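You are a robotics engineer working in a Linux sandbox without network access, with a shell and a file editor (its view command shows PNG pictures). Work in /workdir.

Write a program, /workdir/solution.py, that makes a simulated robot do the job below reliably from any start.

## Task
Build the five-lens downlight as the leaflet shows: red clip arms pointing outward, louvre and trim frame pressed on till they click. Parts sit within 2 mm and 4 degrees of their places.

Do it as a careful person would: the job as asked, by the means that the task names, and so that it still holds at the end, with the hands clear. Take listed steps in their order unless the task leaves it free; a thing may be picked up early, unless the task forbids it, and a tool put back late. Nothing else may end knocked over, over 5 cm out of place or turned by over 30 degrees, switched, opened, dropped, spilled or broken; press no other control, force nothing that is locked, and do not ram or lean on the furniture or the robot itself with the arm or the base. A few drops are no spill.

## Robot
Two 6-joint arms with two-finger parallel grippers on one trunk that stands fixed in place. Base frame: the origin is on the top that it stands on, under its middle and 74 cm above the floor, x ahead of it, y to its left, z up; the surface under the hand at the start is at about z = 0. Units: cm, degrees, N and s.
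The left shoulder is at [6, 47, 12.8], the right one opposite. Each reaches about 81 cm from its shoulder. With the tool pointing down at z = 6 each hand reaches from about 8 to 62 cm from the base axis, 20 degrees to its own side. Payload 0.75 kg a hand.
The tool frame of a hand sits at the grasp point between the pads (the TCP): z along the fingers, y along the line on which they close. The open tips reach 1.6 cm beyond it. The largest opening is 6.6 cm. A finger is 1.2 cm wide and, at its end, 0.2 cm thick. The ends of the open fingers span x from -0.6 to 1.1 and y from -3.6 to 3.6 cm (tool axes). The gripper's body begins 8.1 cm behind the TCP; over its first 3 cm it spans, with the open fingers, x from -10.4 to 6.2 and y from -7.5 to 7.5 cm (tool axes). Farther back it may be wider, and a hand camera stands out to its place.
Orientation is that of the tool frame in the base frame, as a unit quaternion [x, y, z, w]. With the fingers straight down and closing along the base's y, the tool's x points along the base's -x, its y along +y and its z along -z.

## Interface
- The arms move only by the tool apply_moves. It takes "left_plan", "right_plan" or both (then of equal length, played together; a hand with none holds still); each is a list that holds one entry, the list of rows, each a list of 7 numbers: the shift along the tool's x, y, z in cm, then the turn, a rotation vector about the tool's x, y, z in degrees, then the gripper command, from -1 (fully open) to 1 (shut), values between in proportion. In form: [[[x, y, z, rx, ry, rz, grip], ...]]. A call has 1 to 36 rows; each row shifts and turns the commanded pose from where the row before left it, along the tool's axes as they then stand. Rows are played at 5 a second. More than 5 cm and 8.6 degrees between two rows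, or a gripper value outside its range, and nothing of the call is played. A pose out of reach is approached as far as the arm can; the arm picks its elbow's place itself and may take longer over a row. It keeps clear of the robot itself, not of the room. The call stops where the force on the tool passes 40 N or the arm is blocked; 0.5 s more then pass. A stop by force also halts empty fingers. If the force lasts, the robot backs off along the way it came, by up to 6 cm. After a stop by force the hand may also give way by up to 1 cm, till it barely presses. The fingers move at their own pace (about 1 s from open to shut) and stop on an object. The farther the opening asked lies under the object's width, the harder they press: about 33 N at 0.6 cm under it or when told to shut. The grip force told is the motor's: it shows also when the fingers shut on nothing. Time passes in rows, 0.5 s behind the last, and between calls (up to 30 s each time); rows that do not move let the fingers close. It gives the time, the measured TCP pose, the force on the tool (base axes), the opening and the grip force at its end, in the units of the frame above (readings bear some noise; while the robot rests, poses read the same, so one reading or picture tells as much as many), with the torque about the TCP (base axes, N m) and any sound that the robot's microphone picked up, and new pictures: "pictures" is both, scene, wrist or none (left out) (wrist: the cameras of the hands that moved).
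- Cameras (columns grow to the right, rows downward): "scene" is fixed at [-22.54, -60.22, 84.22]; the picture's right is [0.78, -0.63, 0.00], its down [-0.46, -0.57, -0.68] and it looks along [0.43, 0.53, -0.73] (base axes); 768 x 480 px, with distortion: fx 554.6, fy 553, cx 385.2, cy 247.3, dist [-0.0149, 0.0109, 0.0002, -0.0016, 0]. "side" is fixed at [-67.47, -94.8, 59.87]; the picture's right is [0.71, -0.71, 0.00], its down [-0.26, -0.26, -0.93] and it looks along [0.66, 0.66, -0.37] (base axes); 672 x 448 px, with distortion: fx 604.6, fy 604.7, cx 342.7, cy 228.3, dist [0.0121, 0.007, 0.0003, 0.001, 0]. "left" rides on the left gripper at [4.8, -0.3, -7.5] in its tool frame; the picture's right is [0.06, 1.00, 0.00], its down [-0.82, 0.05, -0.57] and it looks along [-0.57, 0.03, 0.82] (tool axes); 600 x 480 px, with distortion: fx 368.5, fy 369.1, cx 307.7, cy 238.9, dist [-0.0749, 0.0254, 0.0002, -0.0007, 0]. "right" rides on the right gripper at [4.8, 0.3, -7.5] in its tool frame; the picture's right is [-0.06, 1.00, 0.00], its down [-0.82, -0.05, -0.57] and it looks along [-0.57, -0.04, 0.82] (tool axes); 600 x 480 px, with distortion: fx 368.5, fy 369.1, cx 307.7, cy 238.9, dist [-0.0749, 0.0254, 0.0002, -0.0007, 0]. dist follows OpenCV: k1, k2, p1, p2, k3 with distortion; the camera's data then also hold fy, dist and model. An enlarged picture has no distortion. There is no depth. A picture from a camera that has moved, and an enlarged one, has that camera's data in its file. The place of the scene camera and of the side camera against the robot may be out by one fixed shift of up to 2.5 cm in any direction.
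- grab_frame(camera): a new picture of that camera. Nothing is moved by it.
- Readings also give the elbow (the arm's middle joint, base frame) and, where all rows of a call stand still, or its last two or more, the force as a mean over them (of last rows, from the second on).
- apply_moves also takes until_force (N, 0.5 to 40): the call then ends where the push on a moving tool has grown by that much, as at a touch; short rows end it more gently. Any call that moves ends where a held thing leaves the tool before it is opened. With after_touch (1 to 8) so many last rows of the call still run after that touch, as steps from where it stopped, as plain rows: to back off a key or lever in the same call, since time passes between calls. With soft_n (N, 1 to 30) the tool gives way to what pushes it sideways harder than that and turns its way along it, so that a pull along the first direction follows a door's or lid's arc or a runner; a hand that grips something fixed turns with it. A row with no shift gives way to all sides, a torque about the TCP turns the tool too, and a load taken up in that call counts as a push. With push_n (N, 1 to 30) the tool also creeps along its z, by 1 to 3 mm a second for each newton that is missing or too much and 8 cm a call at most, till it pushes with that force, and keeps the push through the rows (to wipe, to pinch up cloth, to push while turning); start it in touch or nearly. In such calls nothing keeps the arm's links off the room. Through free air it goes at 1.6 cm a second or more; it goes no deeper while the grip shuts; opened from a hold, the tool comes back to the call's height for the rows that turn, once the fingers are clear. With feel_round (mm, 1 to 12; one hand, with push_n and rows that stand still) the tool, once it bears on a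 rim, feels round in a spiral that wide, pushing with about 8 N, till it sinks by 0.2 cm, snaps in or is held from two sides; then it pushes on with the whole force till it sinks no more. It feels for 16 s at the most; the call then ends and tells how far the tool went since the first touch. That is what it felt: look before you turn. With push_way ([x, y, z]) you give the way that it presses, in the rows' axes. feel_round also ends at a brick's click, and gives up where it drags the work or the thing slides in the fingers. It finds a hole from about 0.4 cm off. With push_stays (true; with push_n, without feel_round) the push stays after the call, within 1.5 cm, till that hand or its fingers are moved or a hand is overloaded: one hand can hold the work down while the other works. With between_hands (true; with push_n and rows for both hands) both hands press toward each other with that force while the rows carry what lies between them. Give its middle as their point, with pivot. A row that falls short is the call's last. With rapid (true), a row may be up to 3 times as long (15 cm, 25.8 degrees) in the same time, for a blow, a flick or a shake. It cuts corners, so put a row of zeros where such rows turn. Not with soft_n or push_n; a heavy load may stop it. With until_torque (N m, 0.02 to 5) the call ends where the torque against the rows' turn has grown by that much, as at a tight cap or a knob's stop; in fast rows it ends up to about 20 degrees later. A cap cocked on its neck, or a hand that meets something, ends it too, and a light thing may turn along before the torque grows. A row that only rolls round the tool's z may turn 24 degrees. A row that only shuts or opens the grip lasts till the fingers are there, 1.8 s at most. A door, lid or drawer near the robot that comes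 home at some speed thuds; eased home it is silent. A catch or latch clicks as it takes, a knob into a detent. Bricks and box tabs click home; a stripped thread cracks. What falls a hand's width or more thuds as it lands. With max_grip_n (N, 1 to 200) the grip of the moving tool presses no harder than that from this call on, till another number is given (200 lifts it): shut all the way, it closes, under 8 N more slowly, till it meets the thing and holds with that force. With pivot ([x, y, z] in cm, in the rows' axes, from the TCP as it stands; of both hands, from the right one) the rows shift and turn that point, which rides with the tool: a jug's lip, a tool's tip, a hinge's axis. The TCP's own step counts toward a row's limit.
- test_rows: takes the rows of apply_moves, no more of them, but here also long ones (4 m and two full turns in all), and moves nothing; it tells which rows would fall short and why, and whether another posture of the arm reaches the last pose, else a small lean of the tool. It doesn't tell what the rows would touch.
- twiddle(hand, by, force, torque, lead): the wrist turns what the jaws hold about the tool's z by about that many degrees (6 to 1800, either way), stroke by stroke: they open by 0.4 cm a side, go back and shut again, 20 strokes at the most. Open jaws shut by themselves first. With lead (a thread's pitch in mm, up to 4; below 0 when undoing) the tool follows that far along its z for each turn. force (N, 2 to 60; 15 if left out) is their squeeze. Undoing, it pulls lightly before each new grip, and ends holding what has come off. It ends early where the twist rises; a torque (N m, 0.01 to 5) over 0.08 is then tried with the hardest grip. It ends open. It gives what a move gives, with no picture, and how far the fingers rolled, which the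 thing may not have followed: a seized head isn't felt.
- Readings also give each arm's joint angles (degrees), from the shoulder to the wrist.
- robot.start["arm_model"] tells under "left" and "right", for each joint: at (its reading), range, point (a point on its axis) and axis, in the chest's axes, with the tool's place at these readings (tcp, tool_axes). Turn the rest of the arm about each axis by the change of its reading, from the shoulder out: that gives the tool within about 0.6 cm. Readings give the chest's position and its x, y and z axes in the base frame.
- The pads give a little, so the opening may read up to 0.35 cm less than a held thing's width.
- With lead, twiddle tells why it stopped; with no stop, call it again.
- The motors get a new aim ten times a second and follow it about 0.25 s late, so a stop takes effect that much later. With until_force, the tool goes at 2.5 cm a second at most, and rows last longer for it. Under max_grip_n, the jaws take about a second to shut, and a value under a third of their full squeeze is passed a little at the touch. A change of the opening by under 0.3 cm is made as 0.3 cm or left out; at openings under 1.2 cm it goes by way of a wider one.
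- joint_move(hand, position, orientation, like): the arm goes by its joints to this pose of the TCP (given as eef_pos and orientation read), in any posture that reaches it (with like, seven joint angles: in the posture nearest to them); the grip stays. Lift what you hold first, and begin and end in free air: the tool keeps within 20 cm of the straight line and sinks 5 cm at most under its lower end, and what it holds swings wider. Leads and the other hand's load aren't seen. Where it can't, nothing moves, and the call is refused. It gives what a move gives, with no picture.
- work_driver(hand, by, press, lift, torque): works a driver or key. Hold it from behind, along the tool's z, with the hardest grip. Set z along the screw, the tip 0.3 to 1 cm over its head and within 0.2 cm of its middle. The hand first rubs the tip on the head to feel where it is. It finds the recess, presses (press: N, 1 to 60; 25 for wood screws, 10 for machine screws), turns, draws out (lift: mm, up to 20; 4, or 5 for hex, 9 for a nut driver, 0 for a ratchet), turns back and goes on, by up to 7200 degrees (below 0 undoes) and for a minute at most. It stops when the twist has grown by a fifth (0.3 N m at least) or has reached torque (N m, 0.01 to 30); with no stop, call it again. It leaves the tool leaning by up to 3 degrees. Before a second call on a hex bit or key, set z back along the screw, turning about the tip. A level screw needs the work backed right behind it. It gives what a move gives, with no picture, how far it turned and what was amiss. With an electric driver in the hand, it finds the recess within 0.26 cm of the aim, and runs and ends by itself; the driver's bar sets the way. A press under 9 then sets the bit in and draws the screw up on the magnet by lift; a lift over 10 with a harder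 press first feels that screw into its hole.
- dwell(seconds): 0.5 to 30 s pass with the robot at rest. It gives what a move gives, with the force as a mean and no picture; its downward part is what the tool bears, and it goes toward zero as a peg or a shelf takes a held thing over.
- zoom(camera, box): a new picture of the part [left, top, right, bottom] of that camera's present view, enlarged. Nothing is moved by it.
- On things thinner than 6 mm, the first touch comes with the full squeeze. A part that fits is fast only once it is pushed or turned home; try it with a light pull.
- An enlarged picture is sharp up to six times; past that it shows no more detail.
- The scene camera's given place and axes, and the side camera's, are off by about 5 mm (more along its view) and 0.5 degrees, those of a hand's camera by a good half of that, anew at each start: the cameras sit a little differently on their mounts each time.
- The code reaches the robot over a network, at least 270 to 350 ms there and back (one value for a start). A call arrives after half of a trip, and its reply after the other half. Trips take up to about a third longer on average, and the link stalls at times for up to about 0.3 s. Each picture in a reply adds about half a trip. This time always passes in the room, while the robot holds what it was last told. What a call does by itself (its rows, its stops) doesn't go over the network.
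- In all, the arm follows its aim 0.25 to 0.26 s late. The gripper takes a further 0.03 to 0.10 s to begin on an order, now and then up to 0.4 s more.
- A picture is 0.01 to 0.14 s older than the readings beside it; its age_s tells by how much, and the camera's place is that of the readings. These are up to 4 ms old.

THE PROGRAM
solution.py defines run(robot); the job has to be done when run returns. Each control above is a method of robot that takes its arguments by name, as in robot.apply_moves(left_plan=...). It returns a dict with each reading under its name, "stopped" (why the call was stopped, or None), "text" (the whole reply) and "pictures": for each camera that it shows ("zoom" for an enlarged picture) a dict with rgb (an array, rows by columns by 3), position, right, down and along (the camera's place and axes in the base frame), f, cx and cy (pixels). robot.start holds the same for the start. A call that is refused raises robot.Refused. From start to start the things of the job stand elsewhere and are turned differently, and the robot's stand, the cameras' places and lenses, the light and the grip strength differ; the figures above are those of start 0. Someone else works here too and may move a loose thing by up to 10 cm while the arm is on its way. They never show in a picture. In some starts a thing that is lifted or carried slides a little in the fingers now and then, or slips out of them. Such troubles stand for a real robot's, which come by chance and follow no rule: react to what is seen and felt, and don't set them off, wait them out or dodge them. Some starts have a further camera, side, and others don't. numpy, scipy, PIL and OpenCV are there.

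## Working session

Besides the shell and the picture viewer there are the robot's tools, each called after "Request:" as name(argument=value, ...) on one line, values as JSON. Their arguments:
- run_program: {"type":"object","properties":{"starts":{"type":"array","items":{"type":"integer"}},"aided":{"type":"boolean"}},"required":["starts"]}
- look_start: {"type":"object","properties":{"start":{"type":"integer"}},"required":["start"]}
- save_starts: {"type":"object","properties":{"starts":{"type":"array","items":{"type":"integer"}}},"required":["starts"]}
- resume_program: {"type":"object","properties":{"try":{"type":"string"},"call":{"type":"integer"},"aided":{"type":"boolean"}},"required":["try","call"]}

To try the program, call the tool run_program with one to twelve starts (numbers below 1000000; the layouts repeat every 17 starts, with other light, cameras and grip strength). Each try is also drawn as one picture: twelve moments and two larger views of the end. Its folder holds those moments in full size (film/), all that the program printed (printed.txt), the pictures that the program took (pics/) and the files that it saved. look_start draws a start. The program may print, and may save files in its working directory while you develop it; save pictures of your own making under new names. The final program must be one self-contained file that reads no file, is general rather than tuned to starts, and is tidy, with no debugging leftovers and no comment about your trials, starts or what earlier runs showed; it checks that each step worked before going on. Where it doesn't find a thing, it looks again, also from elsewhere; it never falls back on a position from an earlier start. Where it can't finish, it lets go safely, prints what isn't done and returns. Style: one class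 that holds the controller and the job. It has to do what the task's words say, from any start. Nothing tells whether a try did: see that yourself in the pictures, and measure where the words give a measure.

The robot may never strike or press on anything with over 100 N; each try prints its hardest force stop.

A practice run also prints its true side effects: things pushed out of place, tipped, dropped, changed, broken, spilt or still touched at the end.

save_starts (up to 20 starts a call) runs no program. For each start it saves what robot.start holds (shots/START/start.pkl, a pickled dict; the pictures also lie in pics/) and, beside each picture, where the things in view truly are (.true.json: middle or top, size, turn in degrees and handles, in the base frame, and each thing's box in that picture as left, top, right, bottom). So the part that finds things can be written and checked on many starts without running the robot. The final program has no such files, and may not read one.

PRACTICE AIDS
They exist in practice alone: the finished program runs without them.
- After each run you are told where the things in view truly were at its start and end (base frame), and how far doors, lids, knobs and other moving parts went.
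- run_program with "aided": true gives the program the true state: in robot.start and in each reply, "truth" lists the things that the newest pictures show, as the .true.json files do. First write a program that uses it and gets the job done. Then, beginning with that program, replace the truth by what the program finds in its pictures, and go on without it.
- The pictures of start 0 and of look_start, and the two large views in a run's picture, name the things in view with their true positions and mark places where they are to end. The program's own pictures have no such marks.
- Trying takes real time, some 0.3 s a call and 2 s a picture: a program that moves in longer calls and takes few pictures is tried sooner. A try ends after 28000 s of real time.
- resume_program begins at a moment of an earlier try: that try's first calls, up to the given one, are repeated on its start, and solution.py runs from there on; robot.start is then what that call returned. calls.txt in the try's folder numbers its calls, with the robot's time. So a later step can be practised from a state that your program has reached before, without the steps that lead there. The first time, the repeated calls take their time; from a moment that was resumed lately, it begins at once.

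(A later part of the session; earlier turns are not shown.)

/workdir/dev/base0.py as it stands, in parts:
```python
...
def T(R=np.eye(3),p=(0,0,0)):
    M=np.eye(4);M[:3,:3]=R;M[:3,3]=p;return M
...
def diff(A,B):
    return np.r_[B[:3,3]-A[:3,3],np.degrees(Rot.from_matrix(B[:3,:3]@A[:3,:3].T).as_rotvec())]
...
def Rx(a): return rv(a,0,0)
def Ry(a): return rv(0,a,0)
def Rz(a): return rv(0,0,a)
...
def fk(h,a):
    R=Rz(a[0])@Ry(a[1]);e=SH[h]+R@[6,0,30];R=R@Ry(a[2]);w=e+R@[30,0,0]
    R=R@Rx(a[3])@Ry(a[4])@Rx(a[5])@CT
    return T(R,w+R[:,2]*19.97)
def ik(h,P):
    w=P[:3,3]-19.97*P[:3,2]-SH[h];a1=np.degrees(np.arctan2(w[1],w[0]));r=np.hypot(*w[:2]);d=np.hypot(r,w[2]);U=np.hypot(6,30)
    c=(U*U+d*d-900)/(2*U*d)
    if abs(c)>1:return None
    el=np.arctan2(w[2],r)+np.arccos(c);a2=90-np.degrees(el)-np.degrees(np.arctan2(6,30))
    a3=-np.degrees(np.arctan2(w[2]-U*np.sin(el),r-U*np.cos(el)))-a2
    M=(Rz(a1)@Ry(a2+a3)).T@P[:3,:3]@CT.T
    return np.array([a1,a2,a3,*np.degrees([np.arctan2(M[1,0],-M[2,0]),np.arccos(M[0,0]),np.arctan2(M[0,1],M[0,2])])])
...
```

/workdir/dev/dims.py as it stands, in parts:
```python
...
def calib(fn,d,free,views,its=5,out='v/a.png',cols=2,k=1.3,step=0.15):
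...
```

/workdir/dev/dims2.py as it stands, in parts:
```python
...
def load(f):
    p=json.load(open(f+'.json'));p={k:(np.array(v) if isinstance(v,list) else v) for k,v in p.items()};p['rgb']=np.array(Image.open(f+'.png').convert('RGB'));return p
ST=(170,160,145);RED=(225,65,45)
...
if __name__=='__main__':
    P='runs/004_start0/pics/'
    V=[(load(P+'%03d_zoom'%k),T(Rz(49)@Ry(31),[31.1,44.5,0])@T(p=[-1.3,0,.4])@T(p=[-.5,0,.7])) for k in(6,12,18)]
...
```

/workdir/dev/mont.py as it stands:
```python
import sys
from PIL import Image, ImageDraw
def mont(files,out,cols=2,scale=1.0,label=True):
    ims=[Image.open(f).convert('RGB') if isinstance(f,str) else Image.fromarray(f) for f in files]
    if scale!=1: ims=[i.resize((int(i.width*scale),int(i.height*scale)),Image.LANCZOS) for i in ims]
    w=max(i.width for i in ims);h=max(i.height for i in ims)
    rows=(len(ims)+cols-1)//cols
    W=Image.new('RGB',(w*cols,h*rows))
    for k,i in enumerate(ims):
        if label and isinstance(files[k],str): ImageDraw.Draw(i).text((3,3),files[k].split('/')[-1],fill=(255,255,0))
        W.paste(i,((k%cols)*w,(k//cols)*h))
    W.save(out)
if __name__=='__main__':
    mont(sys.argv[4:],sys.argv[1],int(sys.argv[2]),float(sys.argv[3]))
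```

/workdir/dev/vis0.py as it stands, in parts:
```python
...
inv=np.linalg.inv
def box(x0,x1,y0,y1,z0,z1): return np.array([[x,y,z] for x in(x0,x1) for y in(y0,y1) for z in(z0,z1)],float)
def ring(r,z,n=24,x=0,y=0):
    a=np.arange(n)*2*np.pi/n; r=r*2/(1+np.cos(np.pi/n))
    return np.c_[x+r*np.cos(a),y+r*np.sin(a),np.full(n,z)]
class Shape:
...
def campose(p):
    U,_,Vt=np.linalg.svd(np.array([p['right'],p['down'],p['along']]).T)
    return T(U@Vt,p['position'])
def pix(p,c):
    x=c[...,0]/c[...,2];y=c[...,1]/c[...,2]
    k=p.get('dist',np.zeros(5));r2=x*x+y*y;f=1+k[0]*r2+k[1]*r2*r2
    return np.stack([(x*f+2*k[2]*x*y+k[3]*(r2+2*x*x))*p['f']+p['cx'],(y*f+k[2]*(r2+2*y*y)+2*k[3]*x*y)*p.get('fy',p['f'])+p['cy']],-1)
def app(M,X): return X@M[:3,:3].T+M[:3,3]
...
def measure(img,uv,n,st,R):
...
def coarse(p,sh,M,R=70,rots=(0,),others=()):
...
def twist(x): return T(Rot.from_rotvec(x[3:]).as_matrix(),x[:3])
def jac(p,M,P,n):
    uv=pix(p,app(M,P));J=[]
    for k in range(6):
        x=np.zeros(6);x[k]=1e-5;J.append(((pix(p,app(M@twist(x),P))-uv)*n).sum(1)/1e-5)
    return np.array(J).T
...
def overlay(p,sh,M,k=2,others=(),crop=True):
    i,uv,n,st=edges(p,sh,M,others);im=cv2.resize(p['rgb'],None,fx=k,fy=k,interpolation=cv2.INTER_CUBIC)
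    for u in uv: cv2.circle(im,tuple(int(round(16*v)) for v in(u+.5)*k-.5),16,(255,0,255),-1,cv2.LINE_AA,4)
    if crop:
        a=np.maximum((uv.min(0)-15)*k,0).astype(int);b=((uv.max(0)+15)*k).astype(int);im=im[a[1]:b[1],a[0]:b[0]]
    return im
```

View /workdir/v/a.png

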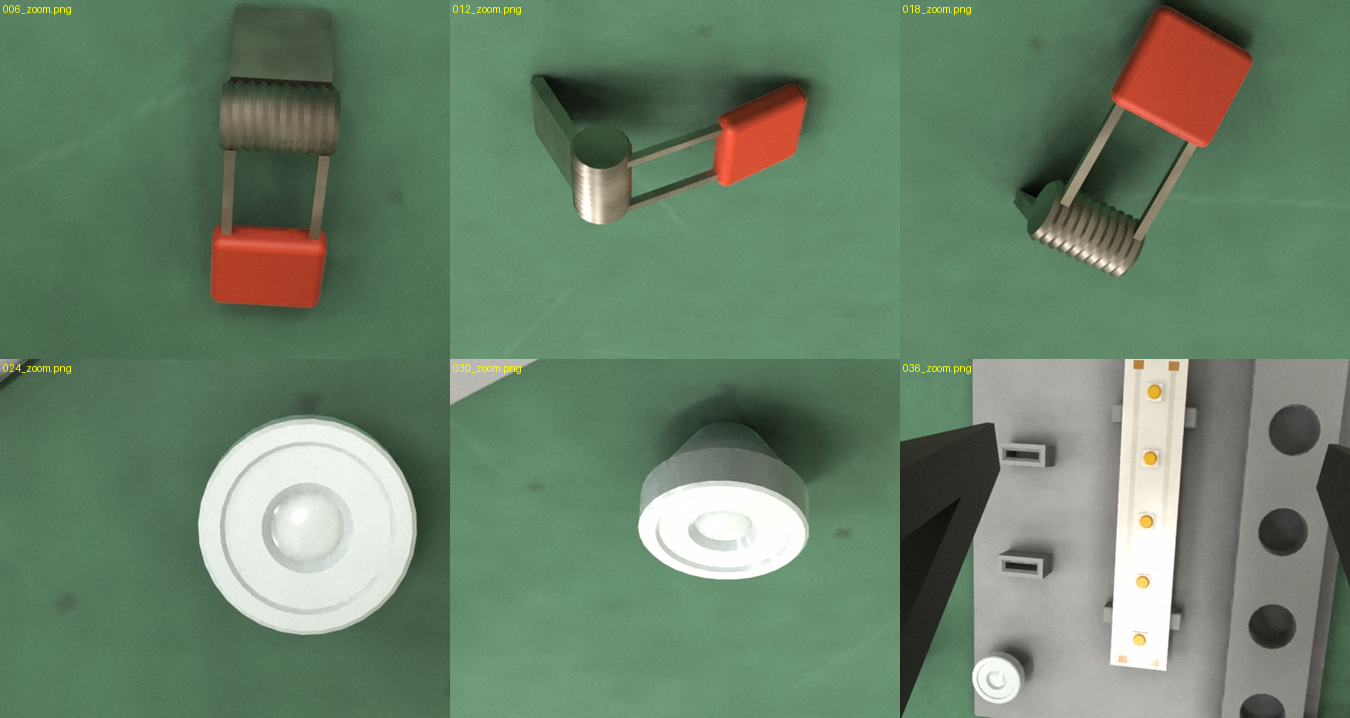

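```bash
cd /workdir; python3 - <<'E'
import cv2,numpy as np,sys
sys.path.insert(0,'dev')
from mont import mont
P='runs/004_start0/pics/'
out=[]
for f,(x0,y0,x1,y1) in (('006',(260,0,480,430)),('012',(80,70,500,320)),('018',(130,0,500,390))):
    im=cv2.imread(P+f+'_zoom.png')[:,:,::-1]
    im=(255*(im/255.)**0.6).astype(np.uint8).copy()
    c=cv2.resize(im[y0:y1,x0:x1],None,fx=1.6,fy=1.6,interpolation=cv2.INTER_CUBIC)
    for x in range((x0//50+1)*50,x1,50): cv2.line(c,(int((x-x0)*1.6),0),(int((x-x0)*1.6),10),(0,0,0));cv2.putText(c,str(x),(int((x-x0)*1.6),22),0,.4,(0,0,0))
    for y in range((y0//50+1)*50,y1,50): cv2.line(c,(0,int((y-y0)*1.6)),(10,int((y-y0)*1.6)),(0,0,0));cv2.putText(c,str(y),(12,int((y-y0)*1.6)),0,.4,(0,0,0))
    out.append(np.pad(c,((0,700-c.shape[0]),(0,0),(0,0))))
cv2.imwrite('v/a.png',np.hstack(out)[:,:,::-1])
E
```

```text
(no output)
```

View /workdir/v/a.png

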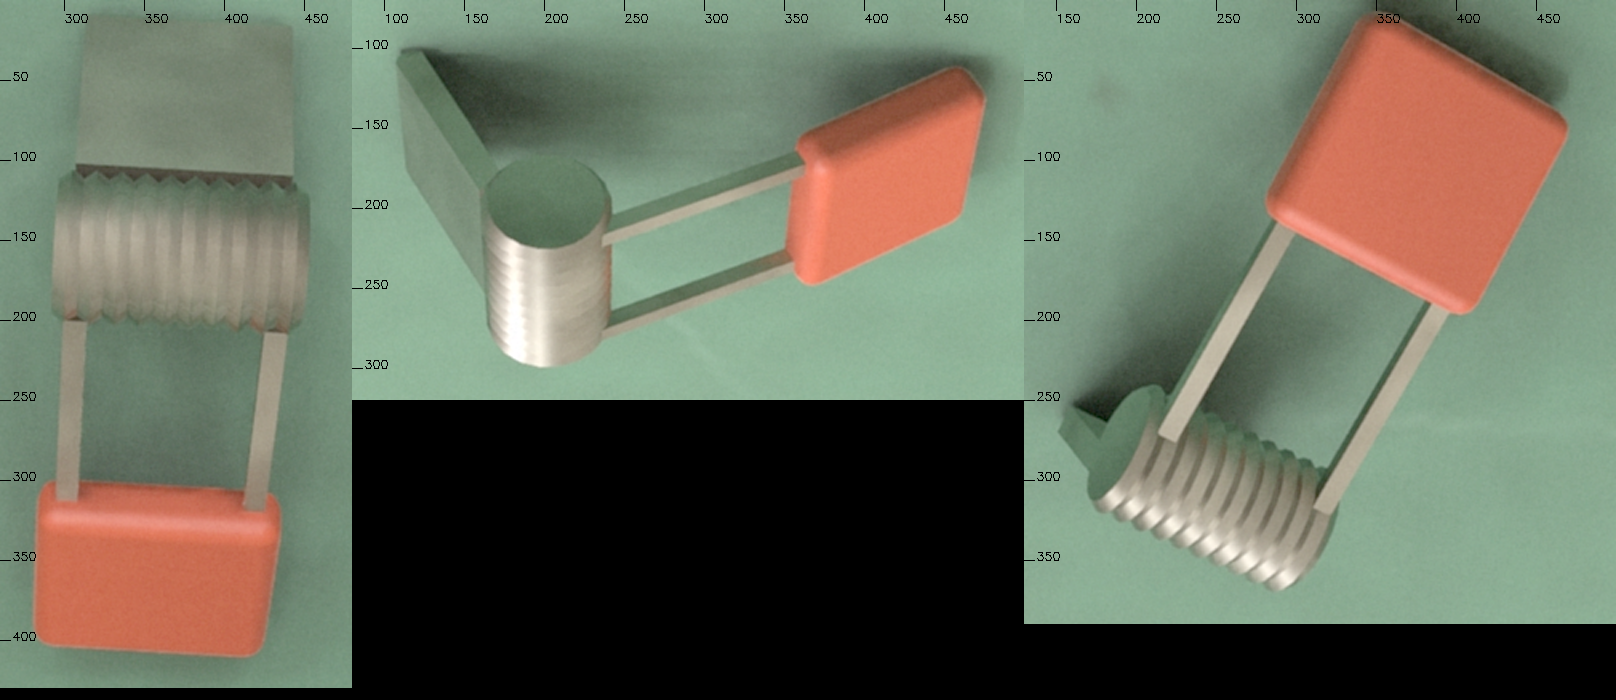

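```bash
cd /workdir; cat > dev/dims3.py <<'E'
from dims2 import *
from scipy.optimize import least_squares
P='runs/004_start0/pics/'
ps=[load(P+'%03d_zoom'%k) for k in(6,12,18)]
for p in ps: print(p['position'],p['along'],p['f'])
def c1(X,Y): return (X/1.6+260,Y/1.6)
def c2(X,Y): return ((X-352)/1.6+80,Y/1.6+70)
def c3(X,Y): return ((X-1024)/1.6+130,Y/1.6)
names='bx bt bw bl b0 cw a az wy s0 s1 st'.split()
def pts(d,s):
    R=Ry(-d['a']);o=np.array([0,0,d['az']]);A=lambda x,y,z:R@[x,y,z]+o
    xo=d['bx']-d['bt']/2
    s1,s2,s3=s
    return [(0,(xo,s1*d['bw']/2,d['b0']),c1(77,163)),(0,(xo,-s1*d['bw']/2,d['b0']),c1(292,176)),
     (0,(xo,s1*d['bw']/2,-d['bl']+.08),c1(86,24)),(0,(xo,-s1*d['bw']/2,-d['bl']+.08),c1(293,30)),
     (0,A(d['s0'],s1*d['wy'],.07),c1(67,501)),(0,A(d['s0'],-s1*d['wy'],.07),c1(254,510)),
     (0,A(d['s1']-.05,s1*.8,d['st']/2-.03),c1(40,640)),(0,A(d['s1']-.05,-s1*.8,d['st']/2-.03),c1(258,654)),
     (1,(0,s2*d['cw']/2,0),c2(547,202)),(1,(d['bx'],s2*d['bw']/2,-d['bl']),c2(409,53)),(1,(xo,s2*d['bw']/2,-d['bl']+.08),c2(397,63)),(1,(xo,-s2*d['bw']/2,-d['bl']+.08),c2(407,172)),
     (1,A(d['s0'],s2*d['wy'],.07),c2(806,170)),(1,A(d['s0'],-s2*d['wy'],.07),c2(796,259)),
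     (1,A(d['s1']-.05,s2*.8,d['st']/2-.03),c2(982,98)),(1,A(d['s1']-.05,s2*.8,-d['st']/2+.03),c2(962,68)),(1,A(d['s1']-.05,-s2*.8,d['st']/2-.03),c2(960,213)),(1,A(d['s0']+.05,-s2*.8,d['st']/2-.03),c2(812,283)),
     (2,(0,s3*d['cw']/2,0),c3(1126,441)),(2,(d['bx'],s3*d['bw']/2,-d['bl']),c3(1067,412)),
     (2,A(d['s1']-.05,-s3*.8,d['st']/2-.03),c3(1565,127)),(2,A(d['s0']+.05,-s3*.8,d['st']/2-.03),c3(1466,312)),(2,A(d['s0']+.05,s3*.8,d['st']/2-.03),c3(1275,212))]
W0=T(Rz(49)@Ry(31),[31.1,44.5,0])@T(p=[-1.3,0,.4])@T(p=[-.5,0,.7])
d0=dict(bx=-.1,bt=.15,bw=1.4,bl=2.1,b0=-.3,cw=1.6,a=3,az=.2,wy=.65,s0=2.,s1=3.53,st=.4)
import itertools
res=[]
for s in itertools.product((1,-1),repeat=3):
    def f(x):
        d=dict(zip(names,x[18:]));r=[]
        for v,X,uv in pts(d,s):
            M=inv(campose(ps[v]))@W0@twist(x[6*v:6*v+6]);r+=list(pix(ps[v],app(M,np.array(X,float)))-uv)
        return np.r_[r,np.tile([1,1,1,30,30,30],3)*x[:18],(x[18:]-[d0[n] for n in names])*[2,30,2,2,2,20,.01,2,2,2,2,10]]
    o=least_squares(f,np.r_[np.zeros(18),[d0[n] for n in names]]);res.append((o.cost,s,o.x))
c,s,x=min(res,key=lambda t:t[0]);print(c,s,dict(zip(names,np.round(x[18:],3))))
for v in range(3): print(diff(W0,W0@twist(x[6*v:6*v+6])))
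pickle.dump([W0@twist(x[6*v:6*v+6]) for v in range(3)],open('/tmp/clipW.pkl','wb'))
E
python3 dev/dims3.py
```

```text
[27.56 39.91 17.26] [ 0.21  0.28 -0.93] 1595.1
[18.59 54.86 12.77] [ 0.65 -0.51 -0.56] 1594.1
[32.88 55.98 15.08] [-0.06 -0.64 -0.76] 1594.1
29.300841332125536 (-1, 1, 1) {'bx': np.float64(-0.259), 'bt': np.float64(0.224), 'bw': np.float64(1.413), 'bl': np.float64(1.835), 'b0': np.float64(-0.382), 'cw': np.float64(1.543), 'a': np.float64(2.457), 'az': np.float64(0.468), 'wy': np.float64(0.645), 's0': np.float64(1.935), 's1': np.float64(3.492), 'st': np.float64(0.408)}
[-0.56  0.39 -0.62  1.66  1.02  0.23]
[-0.29 -0.1  -0.86  1.    2.41  0.44]
[-0.08  0.02 -0.73  1.96  0.87  1.01]
```

```bash
cd /workdir; cat > dev/dims4.py <<'E'
from dims2 import *
import dims
P='runs/004_start0/pics/'
def clip(d):
    R=Ry(-d['a']*10);o=np.array([0,0,d['az']]);c=.06
    sl=np.vstack([box(d['s0'],d['s1'],-d['sw']/2+c,d['sw']/2-c,-d['st']/2+c,d['st']/2-c),box(d['s0']+c,d['s1']-c,-d['sw']/2,d['sw']/2,-d['st']/2+c,d['st']/2-c),box(d['s0']+c,d['s1']-c,-d['sw']/2+c,d['sw']/2-c,-d['st']/2,d['st']/2)])
    s=[(np.vstack([ring(d['r'],-d['cw']/2,16),ring(d['r'],d['cw']/2,16)])@Rx(90).T,ST),
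       (np.vstack([box(d['bx']-d['bt']/2,d['bx']+d['bt']/2,-d['bw']/2,d['bw']/2,-d['bl']+.07,d['b0']),box(d['bx']-d['bt']/2+.06,d['bx']+d['bt']/2-.06,-d['bw']/2+.06,d['bw']/2-.06,-d['bl'],-d['bl']+.01)]),(110,125,105)),
       (sl@R.T+o,RED)]
    for g in(1,-1): s.append((box(0.2,d['s0'],g*(d['wy']-d['w']/2),g*(d['wy']+d['w']/2),-d['w']/2,d['w']/2)@R.T+o,ST))
    return s
Ws=pickle.load(open('/tmp/clipW.pkl','rb'))
V=[(load(P+'%03d_zoom'%k),W) for k,W in zip((6,12,18),Ws)]
dims.coarse=lambda p,sh,M,**k:M
d=dict(r=.48,cw=1.56,bx=-.26,bt=.22,bw=1.41,bl=1.84,b0=-.38,s0=1.94,s1=3.5,st=.41,sw=1.7,a=.25,az=0.45,wy=.65,w=.14)
Ms=dims.calib(clip,d,[k for k in d if k not in('sw','b0')],V,10,'v/a.png',3,1.4,.06)
for (p,Wp),M in zip(V,Ms):
    Wm=campose(p)@M; print(np.degrees(np.arccos(Wm[2,2])),Wm[:3,3])
sh=Shape(clip(d));print(sh.V.min(0),sh.V.max(0))
E
python3 dev/dims4.py
```

```text
{'r': '0.496+-0.001', 'cw': '1.601+-0.003', 'bx': '-0.222+-0.005', 'bt': '0.324+-0.007', 'bw': '1.399+-0.004', 'bl': '1.834+-0.004', 's0': '1.911+-0.003', 's1': '3.508+-0.004', 'st': '0.293+-0.002', 'a': '0.497+-0.016', 'az': '0.382+-0.002', 'wy': '0.646+-0.001', 'w': '0.148+-0.001'} med res 0.24975074408784165
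30.463927512549994 [29.86 44.08  1.45]
31.71856608614267 [30.12 43.69  1.02]
30.34866644521157 [30.39 43.99  1.37]
[-0.5  -0.85 -1.83] [3.5  0.85 0.83]
```

View /workdir/v/a.png

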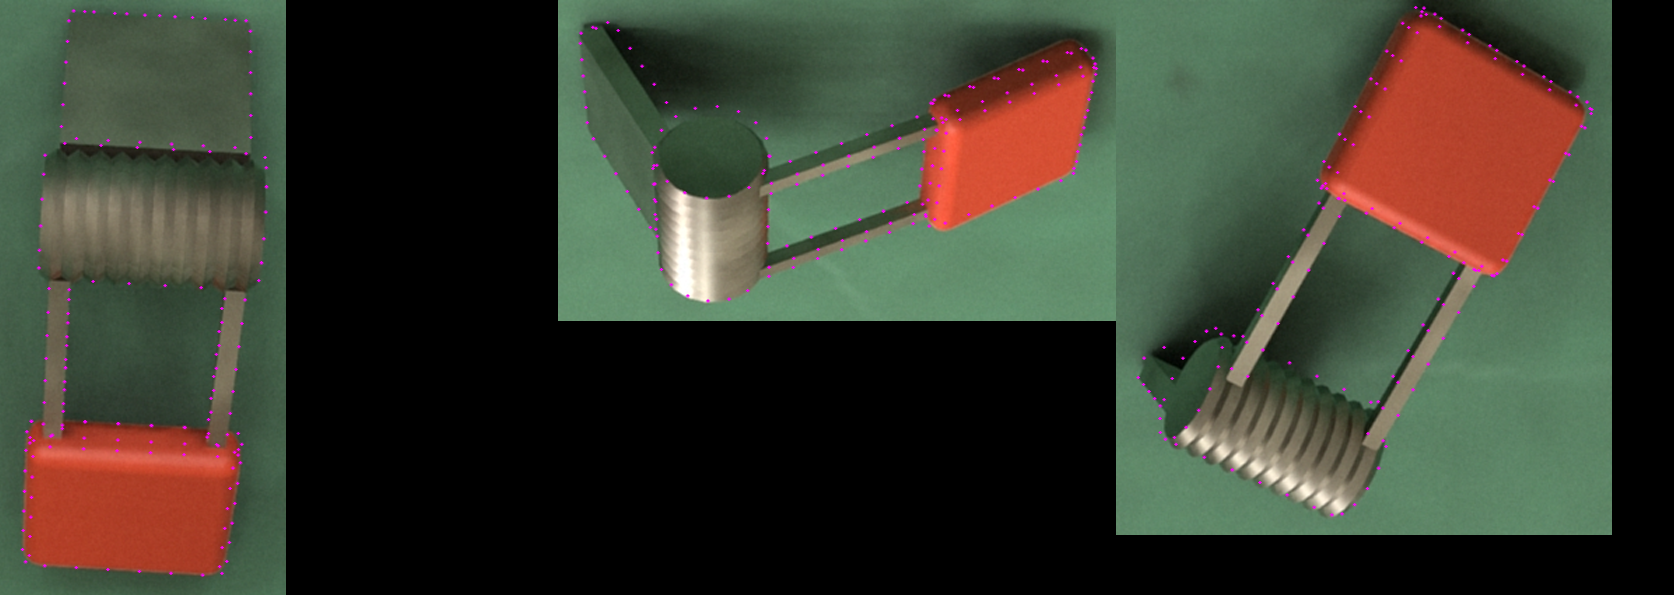

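```bash
cd /workdir; python3 - <<'E'
import pickle,sys,numpy as np
sys.path.insert(0,'dev')
from mont import mont
L=pickle.load(open('runs/007_start9/log.pkl','rb'))
ims=[]
for i,e in enumerate(L):
    if e[0]=='pic':
        print(i,e[1],e[2],'dist' in e[3],e[4]['left_finger_gap'],e[4]['right_finger_gap'],end=' | ')
sel=[e[3]['rgb'] for e in L if e[0]=='pic' and e[2] in('prelouvre','griplouvre','heldlouvre','pretrim','griptrim','heldtrim','underlouvre','undertrim')]
print(len(sel))
mont([(255*(s/255.)**.6).astype(np.uint8) for s in sel],'v/a.png',4,0.65)
E
```

```text
2 left board True 6.6 6.6 | 3 left board False 6.6 6.6 | 6 left board True 6.6 6.6 | 7 left board False 6.6 6.6 | 10 left board True 6.6 6.6 | 11 left board False 6.6 6.6 | 14 right end True 6.6 6.6 | 15 right end False 6.6 6.6 | 18 right end True 6.6 6.6 | 19 right end False 6.6 6.6 | 22 right end True 6.6 6.6 | 23 right end False 6.6 6.6 | 27 right prelouvre True 6.6 6.6 | 29 right griplouvre True 6.6 3.38 | 31 right heldlouvre True 6.6 3.38 | 32 left underlouvre True 6.6 3.38 | 33 left underlouvre False 6.6 3.38 | 34 left underlouvre True 6.6 3.38 | 35 left underlouvre False 6.6 3.38 | 36 left underlouvre True 6.6 3.38 | 37 left underlouvre False 6.6 3.38 | 43 right pretrim True 6.6 6.58 | 45 right griptrim True 6.6 5.38 | 47 right heldtrim True 6.6 5.38 | 48 left undertrim True 6.6 5.38 | 49 left undertrim False 6.6 5.38 | 50 left undertrim True 6.6 5.38 | 51 left undertrim False 6.6 5.38 | 52 left undertrim True 6.6 5.38 | 53 left undertrim False 6.6 5.38 | 18
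```

View /workdir/v/a.png

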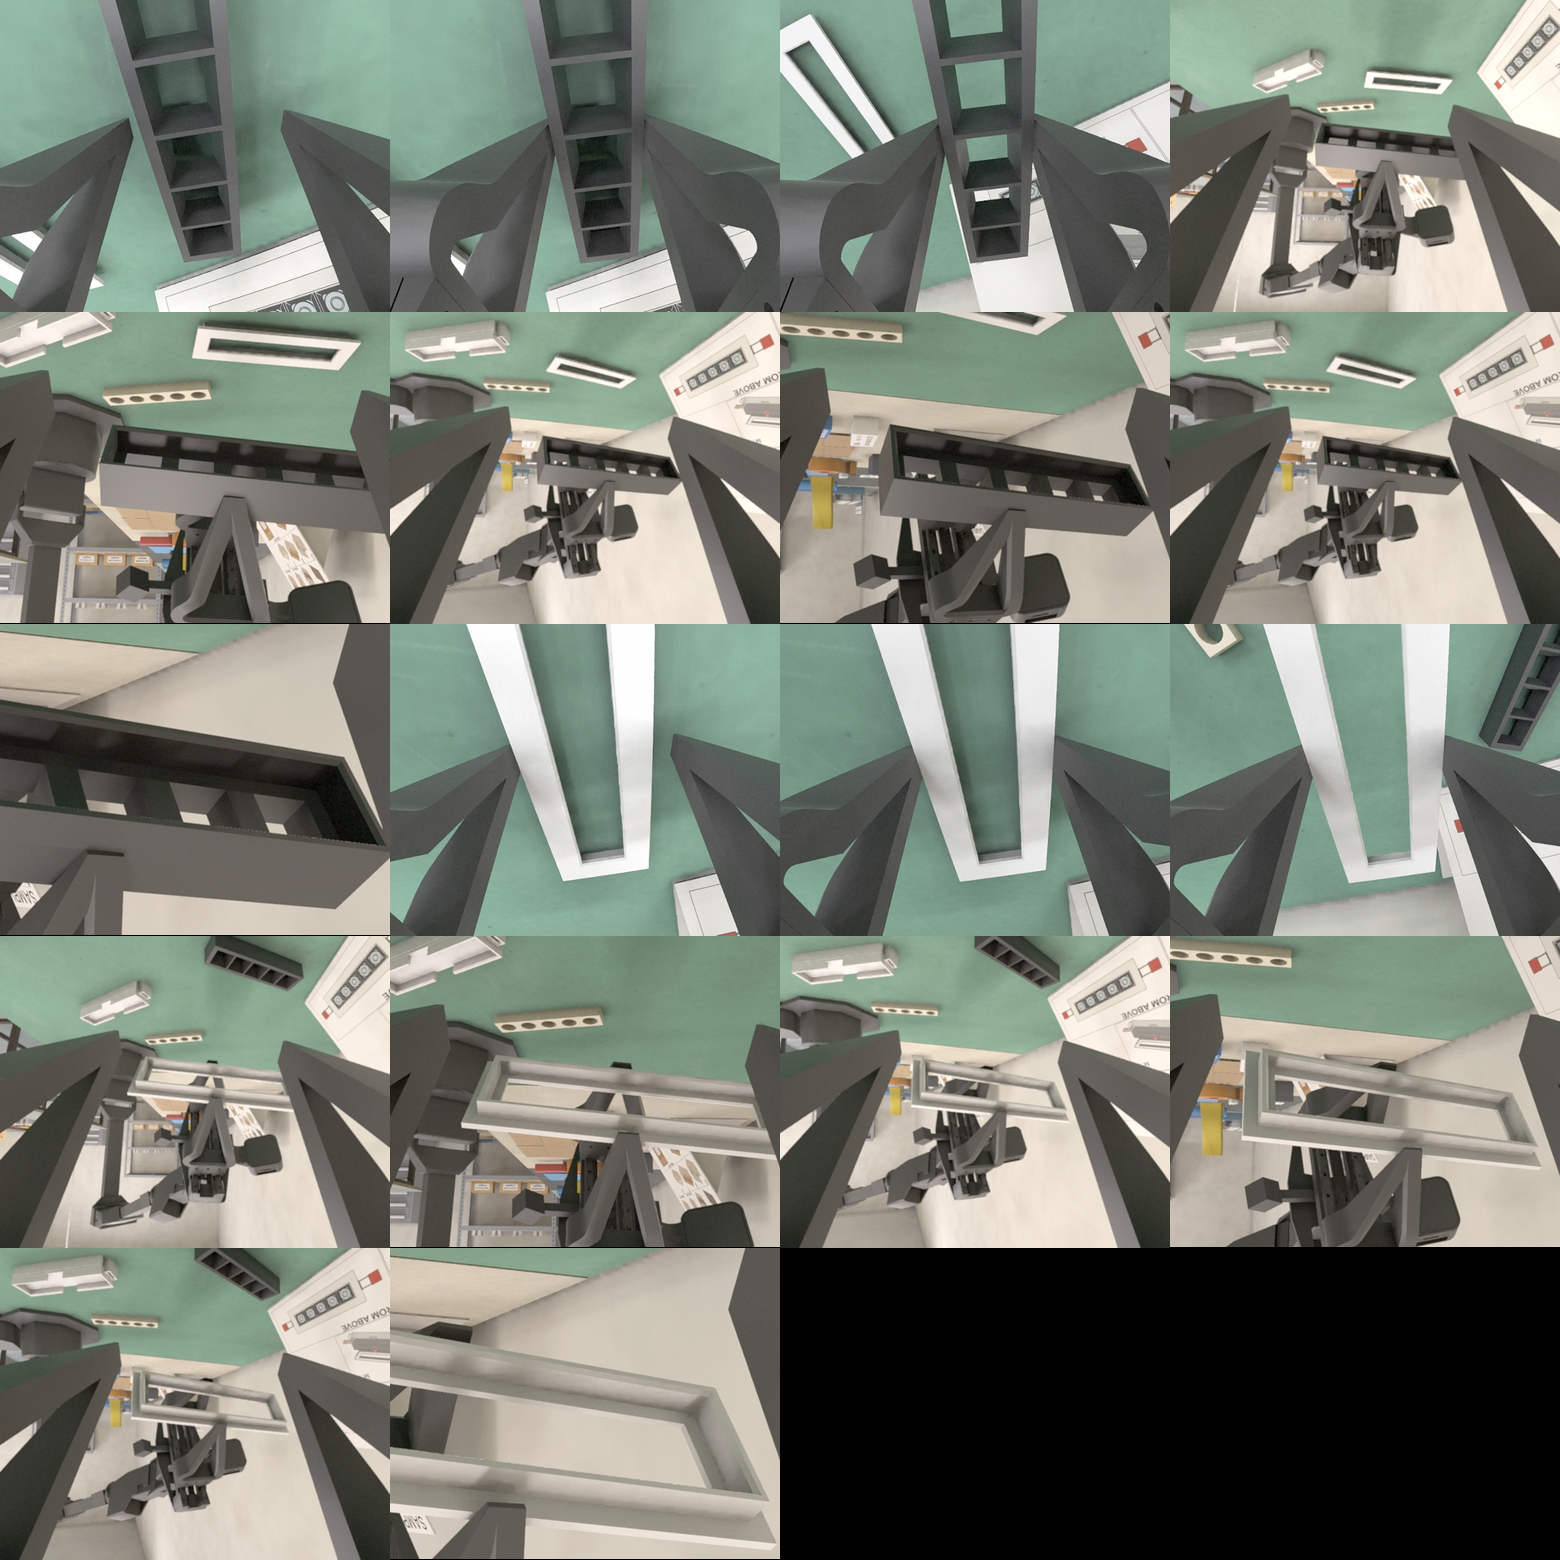

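```bash
cd /workdir; cat > dev/dims5.py <<'E'
from dims2 import *
def fingers(d,gap=6.6):
    s=[]
    for g in(1,-1):
        v=[[x,g*(gap/2+y),z] for z,xa,xb,t,i in((1.6,-.6,d['xb0'],d['t0'],0),(-1.5,d['xa1'],d['xb1'],d['t1'],d['i1'])) for x in(xa,xb) for y in(i,t)]
        s.append((np.array(v),(55,55,55)))
    return s
def tool(d,h): return T(Rot.from_quat(d[h+'_orientation']).as_matrix(),d[h+'_eef_pos'])
if __name__=='__main__':
    d=dict(xb0=.6,t0=.2,xa1=-1.3,xb1=1.5,t1=1.2,i1=0)
    ims=[]
    for s in range(4):
        D=pickle.load(open(f'shots/{s}/start.pkl','rb'))
        for h in('left','right'):
            p=D['pictures'][h];M=inv(campose(p))@tool(D,h)
            if s==0: print(inv(M))
            q=dict(p,rgb=(255*(p['rgb']/255.)**.6).astype(np.uint8))
            ims.append(overlay(q,Shape(fingers(d),.1),M,1.3,crop=False)[130:480])
    mont(ims,'v/a.png',2)
E
python3 dev/dims5.py
python3 - <<'E'
import sys,pickle,numpy as np
sys.path.insert(0,'dev')
from base0 import *
import glob
def J(h,a):
    P=fk(h,a);return np.array([diff(P,fk(h,a+np.eye(6)[i]*1e-3))/1e-3 for i in range(6)]).T
rows=[]
for f in sorted(glob.glob('runs/*/log.pkl')):
    for e in pickle.load(open(f,'rb')):
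        if e[0]=='go':
            h,B,r=e[1:4]
            c=ik(h,B);q=ik(h,T(Rot.from_quat(r[h+'_orientation']).as_matrix(),r[h+'_eef_pos']))
            if c is None or q is None or np.abs(c-q).max()>3: continue
            j=J(h,q);F=np.array(r[h+'_wrist_force']);Tq=np.array(r[h+'_torque'])
            tau=j[:3].T@F*np.degrees(1)/100+j[3:].T@Tq
            rows.append([*(c-q),*tau])
R=np.array(rows);print(len(R))
for i in range(6):
    k,b=np.polyfit(R[:,i],R[:,6+i],1);print(i,'Nm/deg %.3f off %.3f corr %.2f'%(k,b,np.corrcoef(R[:,i],R[:,6+i])[0,1]),'sd',R[:,i].std().round(2),R[:,6+i].std().round(2))
E
```

```text
[[ 0.06 -0.82 -0.57  4.79]
 [ 1.    0.05  0.04 -0.27]
 [-0.   -0.58  0.82 -7.5 ]
 [ 0.    0.    0.    1.  ]]
[[-0.06 -0.82 -0.57  4.88]
 [ 1.   -0.05 -0.03  0.31]
 [-0.   -0.57  0.82 -7.59]
 [ 0.    0.    0.    1.  ]]
571
0 Nm/deg -0.672 off 0.016 corr -0.54 sd 0.25 0.31
1 Nm/deg 0.222 off 0.403 corr 0.19 sd 0.62 0.72
2 Nm/deg -3.400 off -0.524 corr -0.71 sd 0.45 2.15
3 Nm/deg -0.005 off -0.033 corr -0.02 sd 0.62 0.16
4 Nm/deg 0.917 off 0.244 corr 0.16 sd 0.25 1.42
5 Nm/deg -0.156 off -0.001 corr -0.64 sd 0.31 0.07
```

View /workdir/v/a.png

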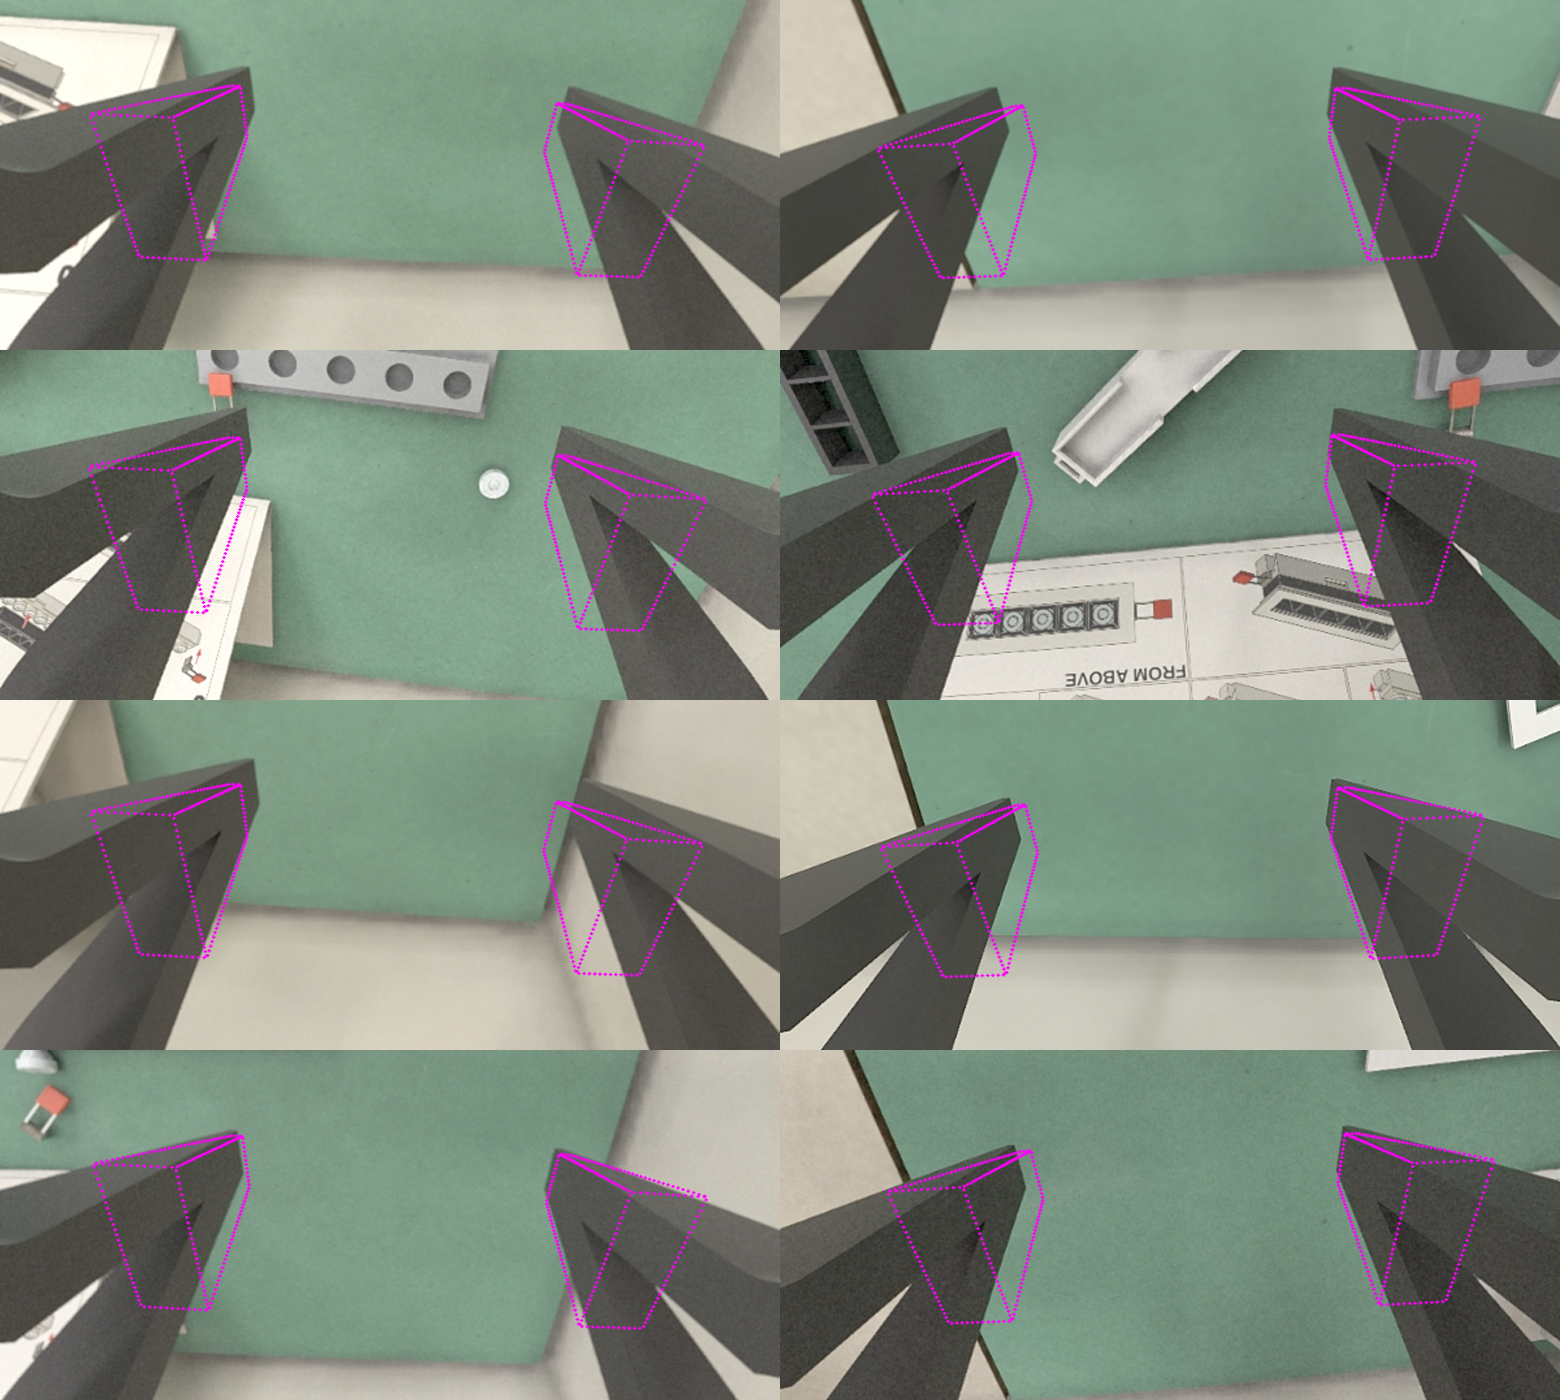

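```bash
cd /workdir; cat > dev/dims5.py <<'E'
from dims2 import *
import vis0,dims
def fingers(d,gap=6.6):
    s=[]
    for g in(1,-1):
        v=[[x,g*(gap/2+y),z] for z,xa,xb,t,i in((1.6,-.6,d['xb0'],d['t0'],0),(-2.4,d['xa1'],d['xb1'],d['t1'],d['i1'])) for x in(xa,xb) for y in(i,t)]
        s.append((np.array(v),(45,45,45)))
    return s
def tool(d,h): return T(Rot.from_quat(d[h+'_orientation']).as_matrix(),d[h+'_eef_pos'])
e0=vis0.edges
def edges(p,sh,M,others=(),eps=1.):
    i,uv,n,st=e0(p,sh,M,others);k=(sh.P[i,2]>-1.2)&(np.linalg.norm(st,axis=1)>40);return i[k],uv[k],n[k],st[k]
vis0.edges=edges
if __name__=='__main__':
    d=dict(xb0=.6,t0=.2,xa1=-1.5,xb1=1.8,t1=1.6,i1=0)
    V=[];Ms=[];M0=[]
    for s in range(17):
        D=pickle.load(open(f'shots/{s}/start.pkl','rb'))
        for h in('left','right'):
            p=D['pictures'][h];M=inv(campose(p))@tool(D,h);V.append(p);M0.append(M);Ms.append(coarse(p,Shape(fingers(d),.08),M,R=36))
    free=['xb0','t0','xa1','xb1','t1'];nf=len(free)
    for R in(12,10,8,6,5,4,3,3,2,2,2):
        sh=Shape(fingers(d),.05);dP=[(Shape(fingers({**d,f:d[f]+1e-4}),like=sh).P-sh.P)/1e-4 for f in free]
        A=[];B=[];Wt=[];x0=[]
        for v,p in enumerate(V):
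            img=cv2.GaussianBlur(p['rgb'].astype(np.float32),(0,0),0.7)
            i,uv,n,st=edges(p,sh,Ms[v]);off,mag=measure(img,uv,n,st,R)
            J=np.zeros((len(i),nf+6*len(V)));J[:,nf+6*v:nf+6*v+6]=jac(p,Ms[v],sh.P[i],n)
            for j,e in enumerate(dP): J[:,j]=((pix(p,app(Ms[v],sh.P[i]+e[i]*1e-4))-uv)*n).sum(1)/1e-4
            A.append(J);B.append(off);Wt.append(np.clip(mag/25,0,1));e=diff(np.eye(4),inv(M0[v])@Ms[v]);x0+=[*e[:3],*np.radians(e[3:])]
        A=np.vstack(A);B=np.concatenate(B);Wt=np.concatenate(Wt);x=np.zeros(A.shape[1]);x0=np.r_[np.zeros(nf),x0]
        pr=np.r_[np.ones(nf),np.tile([10,10,10,4e4,4e4,4e4],len(V))]*3
        for _ in range(6):
            r=B-A@x;w=Wt/(1+(r/(R/3))**2)**2;Hs=A.T@(A*w[:,None])+np.diag(pr);x=np.linalg.solve(Hs,A.T@(w*B)-pr*x0)
        for j,f in enumerate(free): d[f]+=x[j]
        for v in range(len(V)): Ms[v]=Ms[v]@twist(x[nf+6*v:][:6])
    print(d,np.median(np.abs(r[Wt>.5])))
    E=np.array([diff(np.eye(4),inv(a)@b) for a,b in zip(M0,Ms)])
    print(E[:12]);print(E[0::2].mean(0),E[1::2].mean(0),E.std(0),np.abs(E).max(0))
    mont([overlay(dict(p,rgb=(255*(p['rgb']/255.)**.6).astype(np.uint8)),Shape(fingers(d),.15),M,1.3,crop=False)[160:420] for p,M in list(zip(V,Ms))[:4]],'v/a.png',2)
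E
python3 dev/dims5.py
```

```text
{'xb0': np.float64(0.4123064912906419), 't0': np.float64(0.15300183719859306), 'xa1': np.float64(-1.2538937992954722), 'xb1': np.float64(1.3302255036234898), 't1': np.float64(1.460439137950286), 'i1': 0} 0.11507338258966426
[[ 0.54  0.18  0.14 -0.35  0.13  0.21]
 [ 0.84 -0.24 -0.43  0.21 -0.09  0.12]
 [ 0.68  0.06  0.42 -0.16 -0.01  0.02]
 [ 0.8  -0.06 -0.1   0.14  0.2   0.1 ]
 [ 0.76  0.34 -0.02 -0.2   0.1   0.03]
 [ 0.46 -0.2  -0.17  0.26 -0.11  0.  ]
 [ 0.3  -0.11  0.05 -0.1  -0.23 -0.05]
 [ 0.43 -0.12 -0.14  0.    0.06  0.14]
 [ 0.31  0.    0.06 -0.08 -0.03 -0.07]
 [ 0.24 -0.21  0.44  0.16 -0.02  0.2 ]
 [ 0.21  0.07  0.52 -0.09 -0.01 -0.02]
 [ 0.33  0.07  0.   -0.05  0.06  0.08]]
[ 0.45 -0.03  0.1  -0.11  0.    0.06] [0.47 0.01 0.05 0.08 0.02 0.02] [0.22 0.19 0.25 0.16 0.11 0.12] [0.88 0.44 0.61 0.35 0.23 0.24]
```

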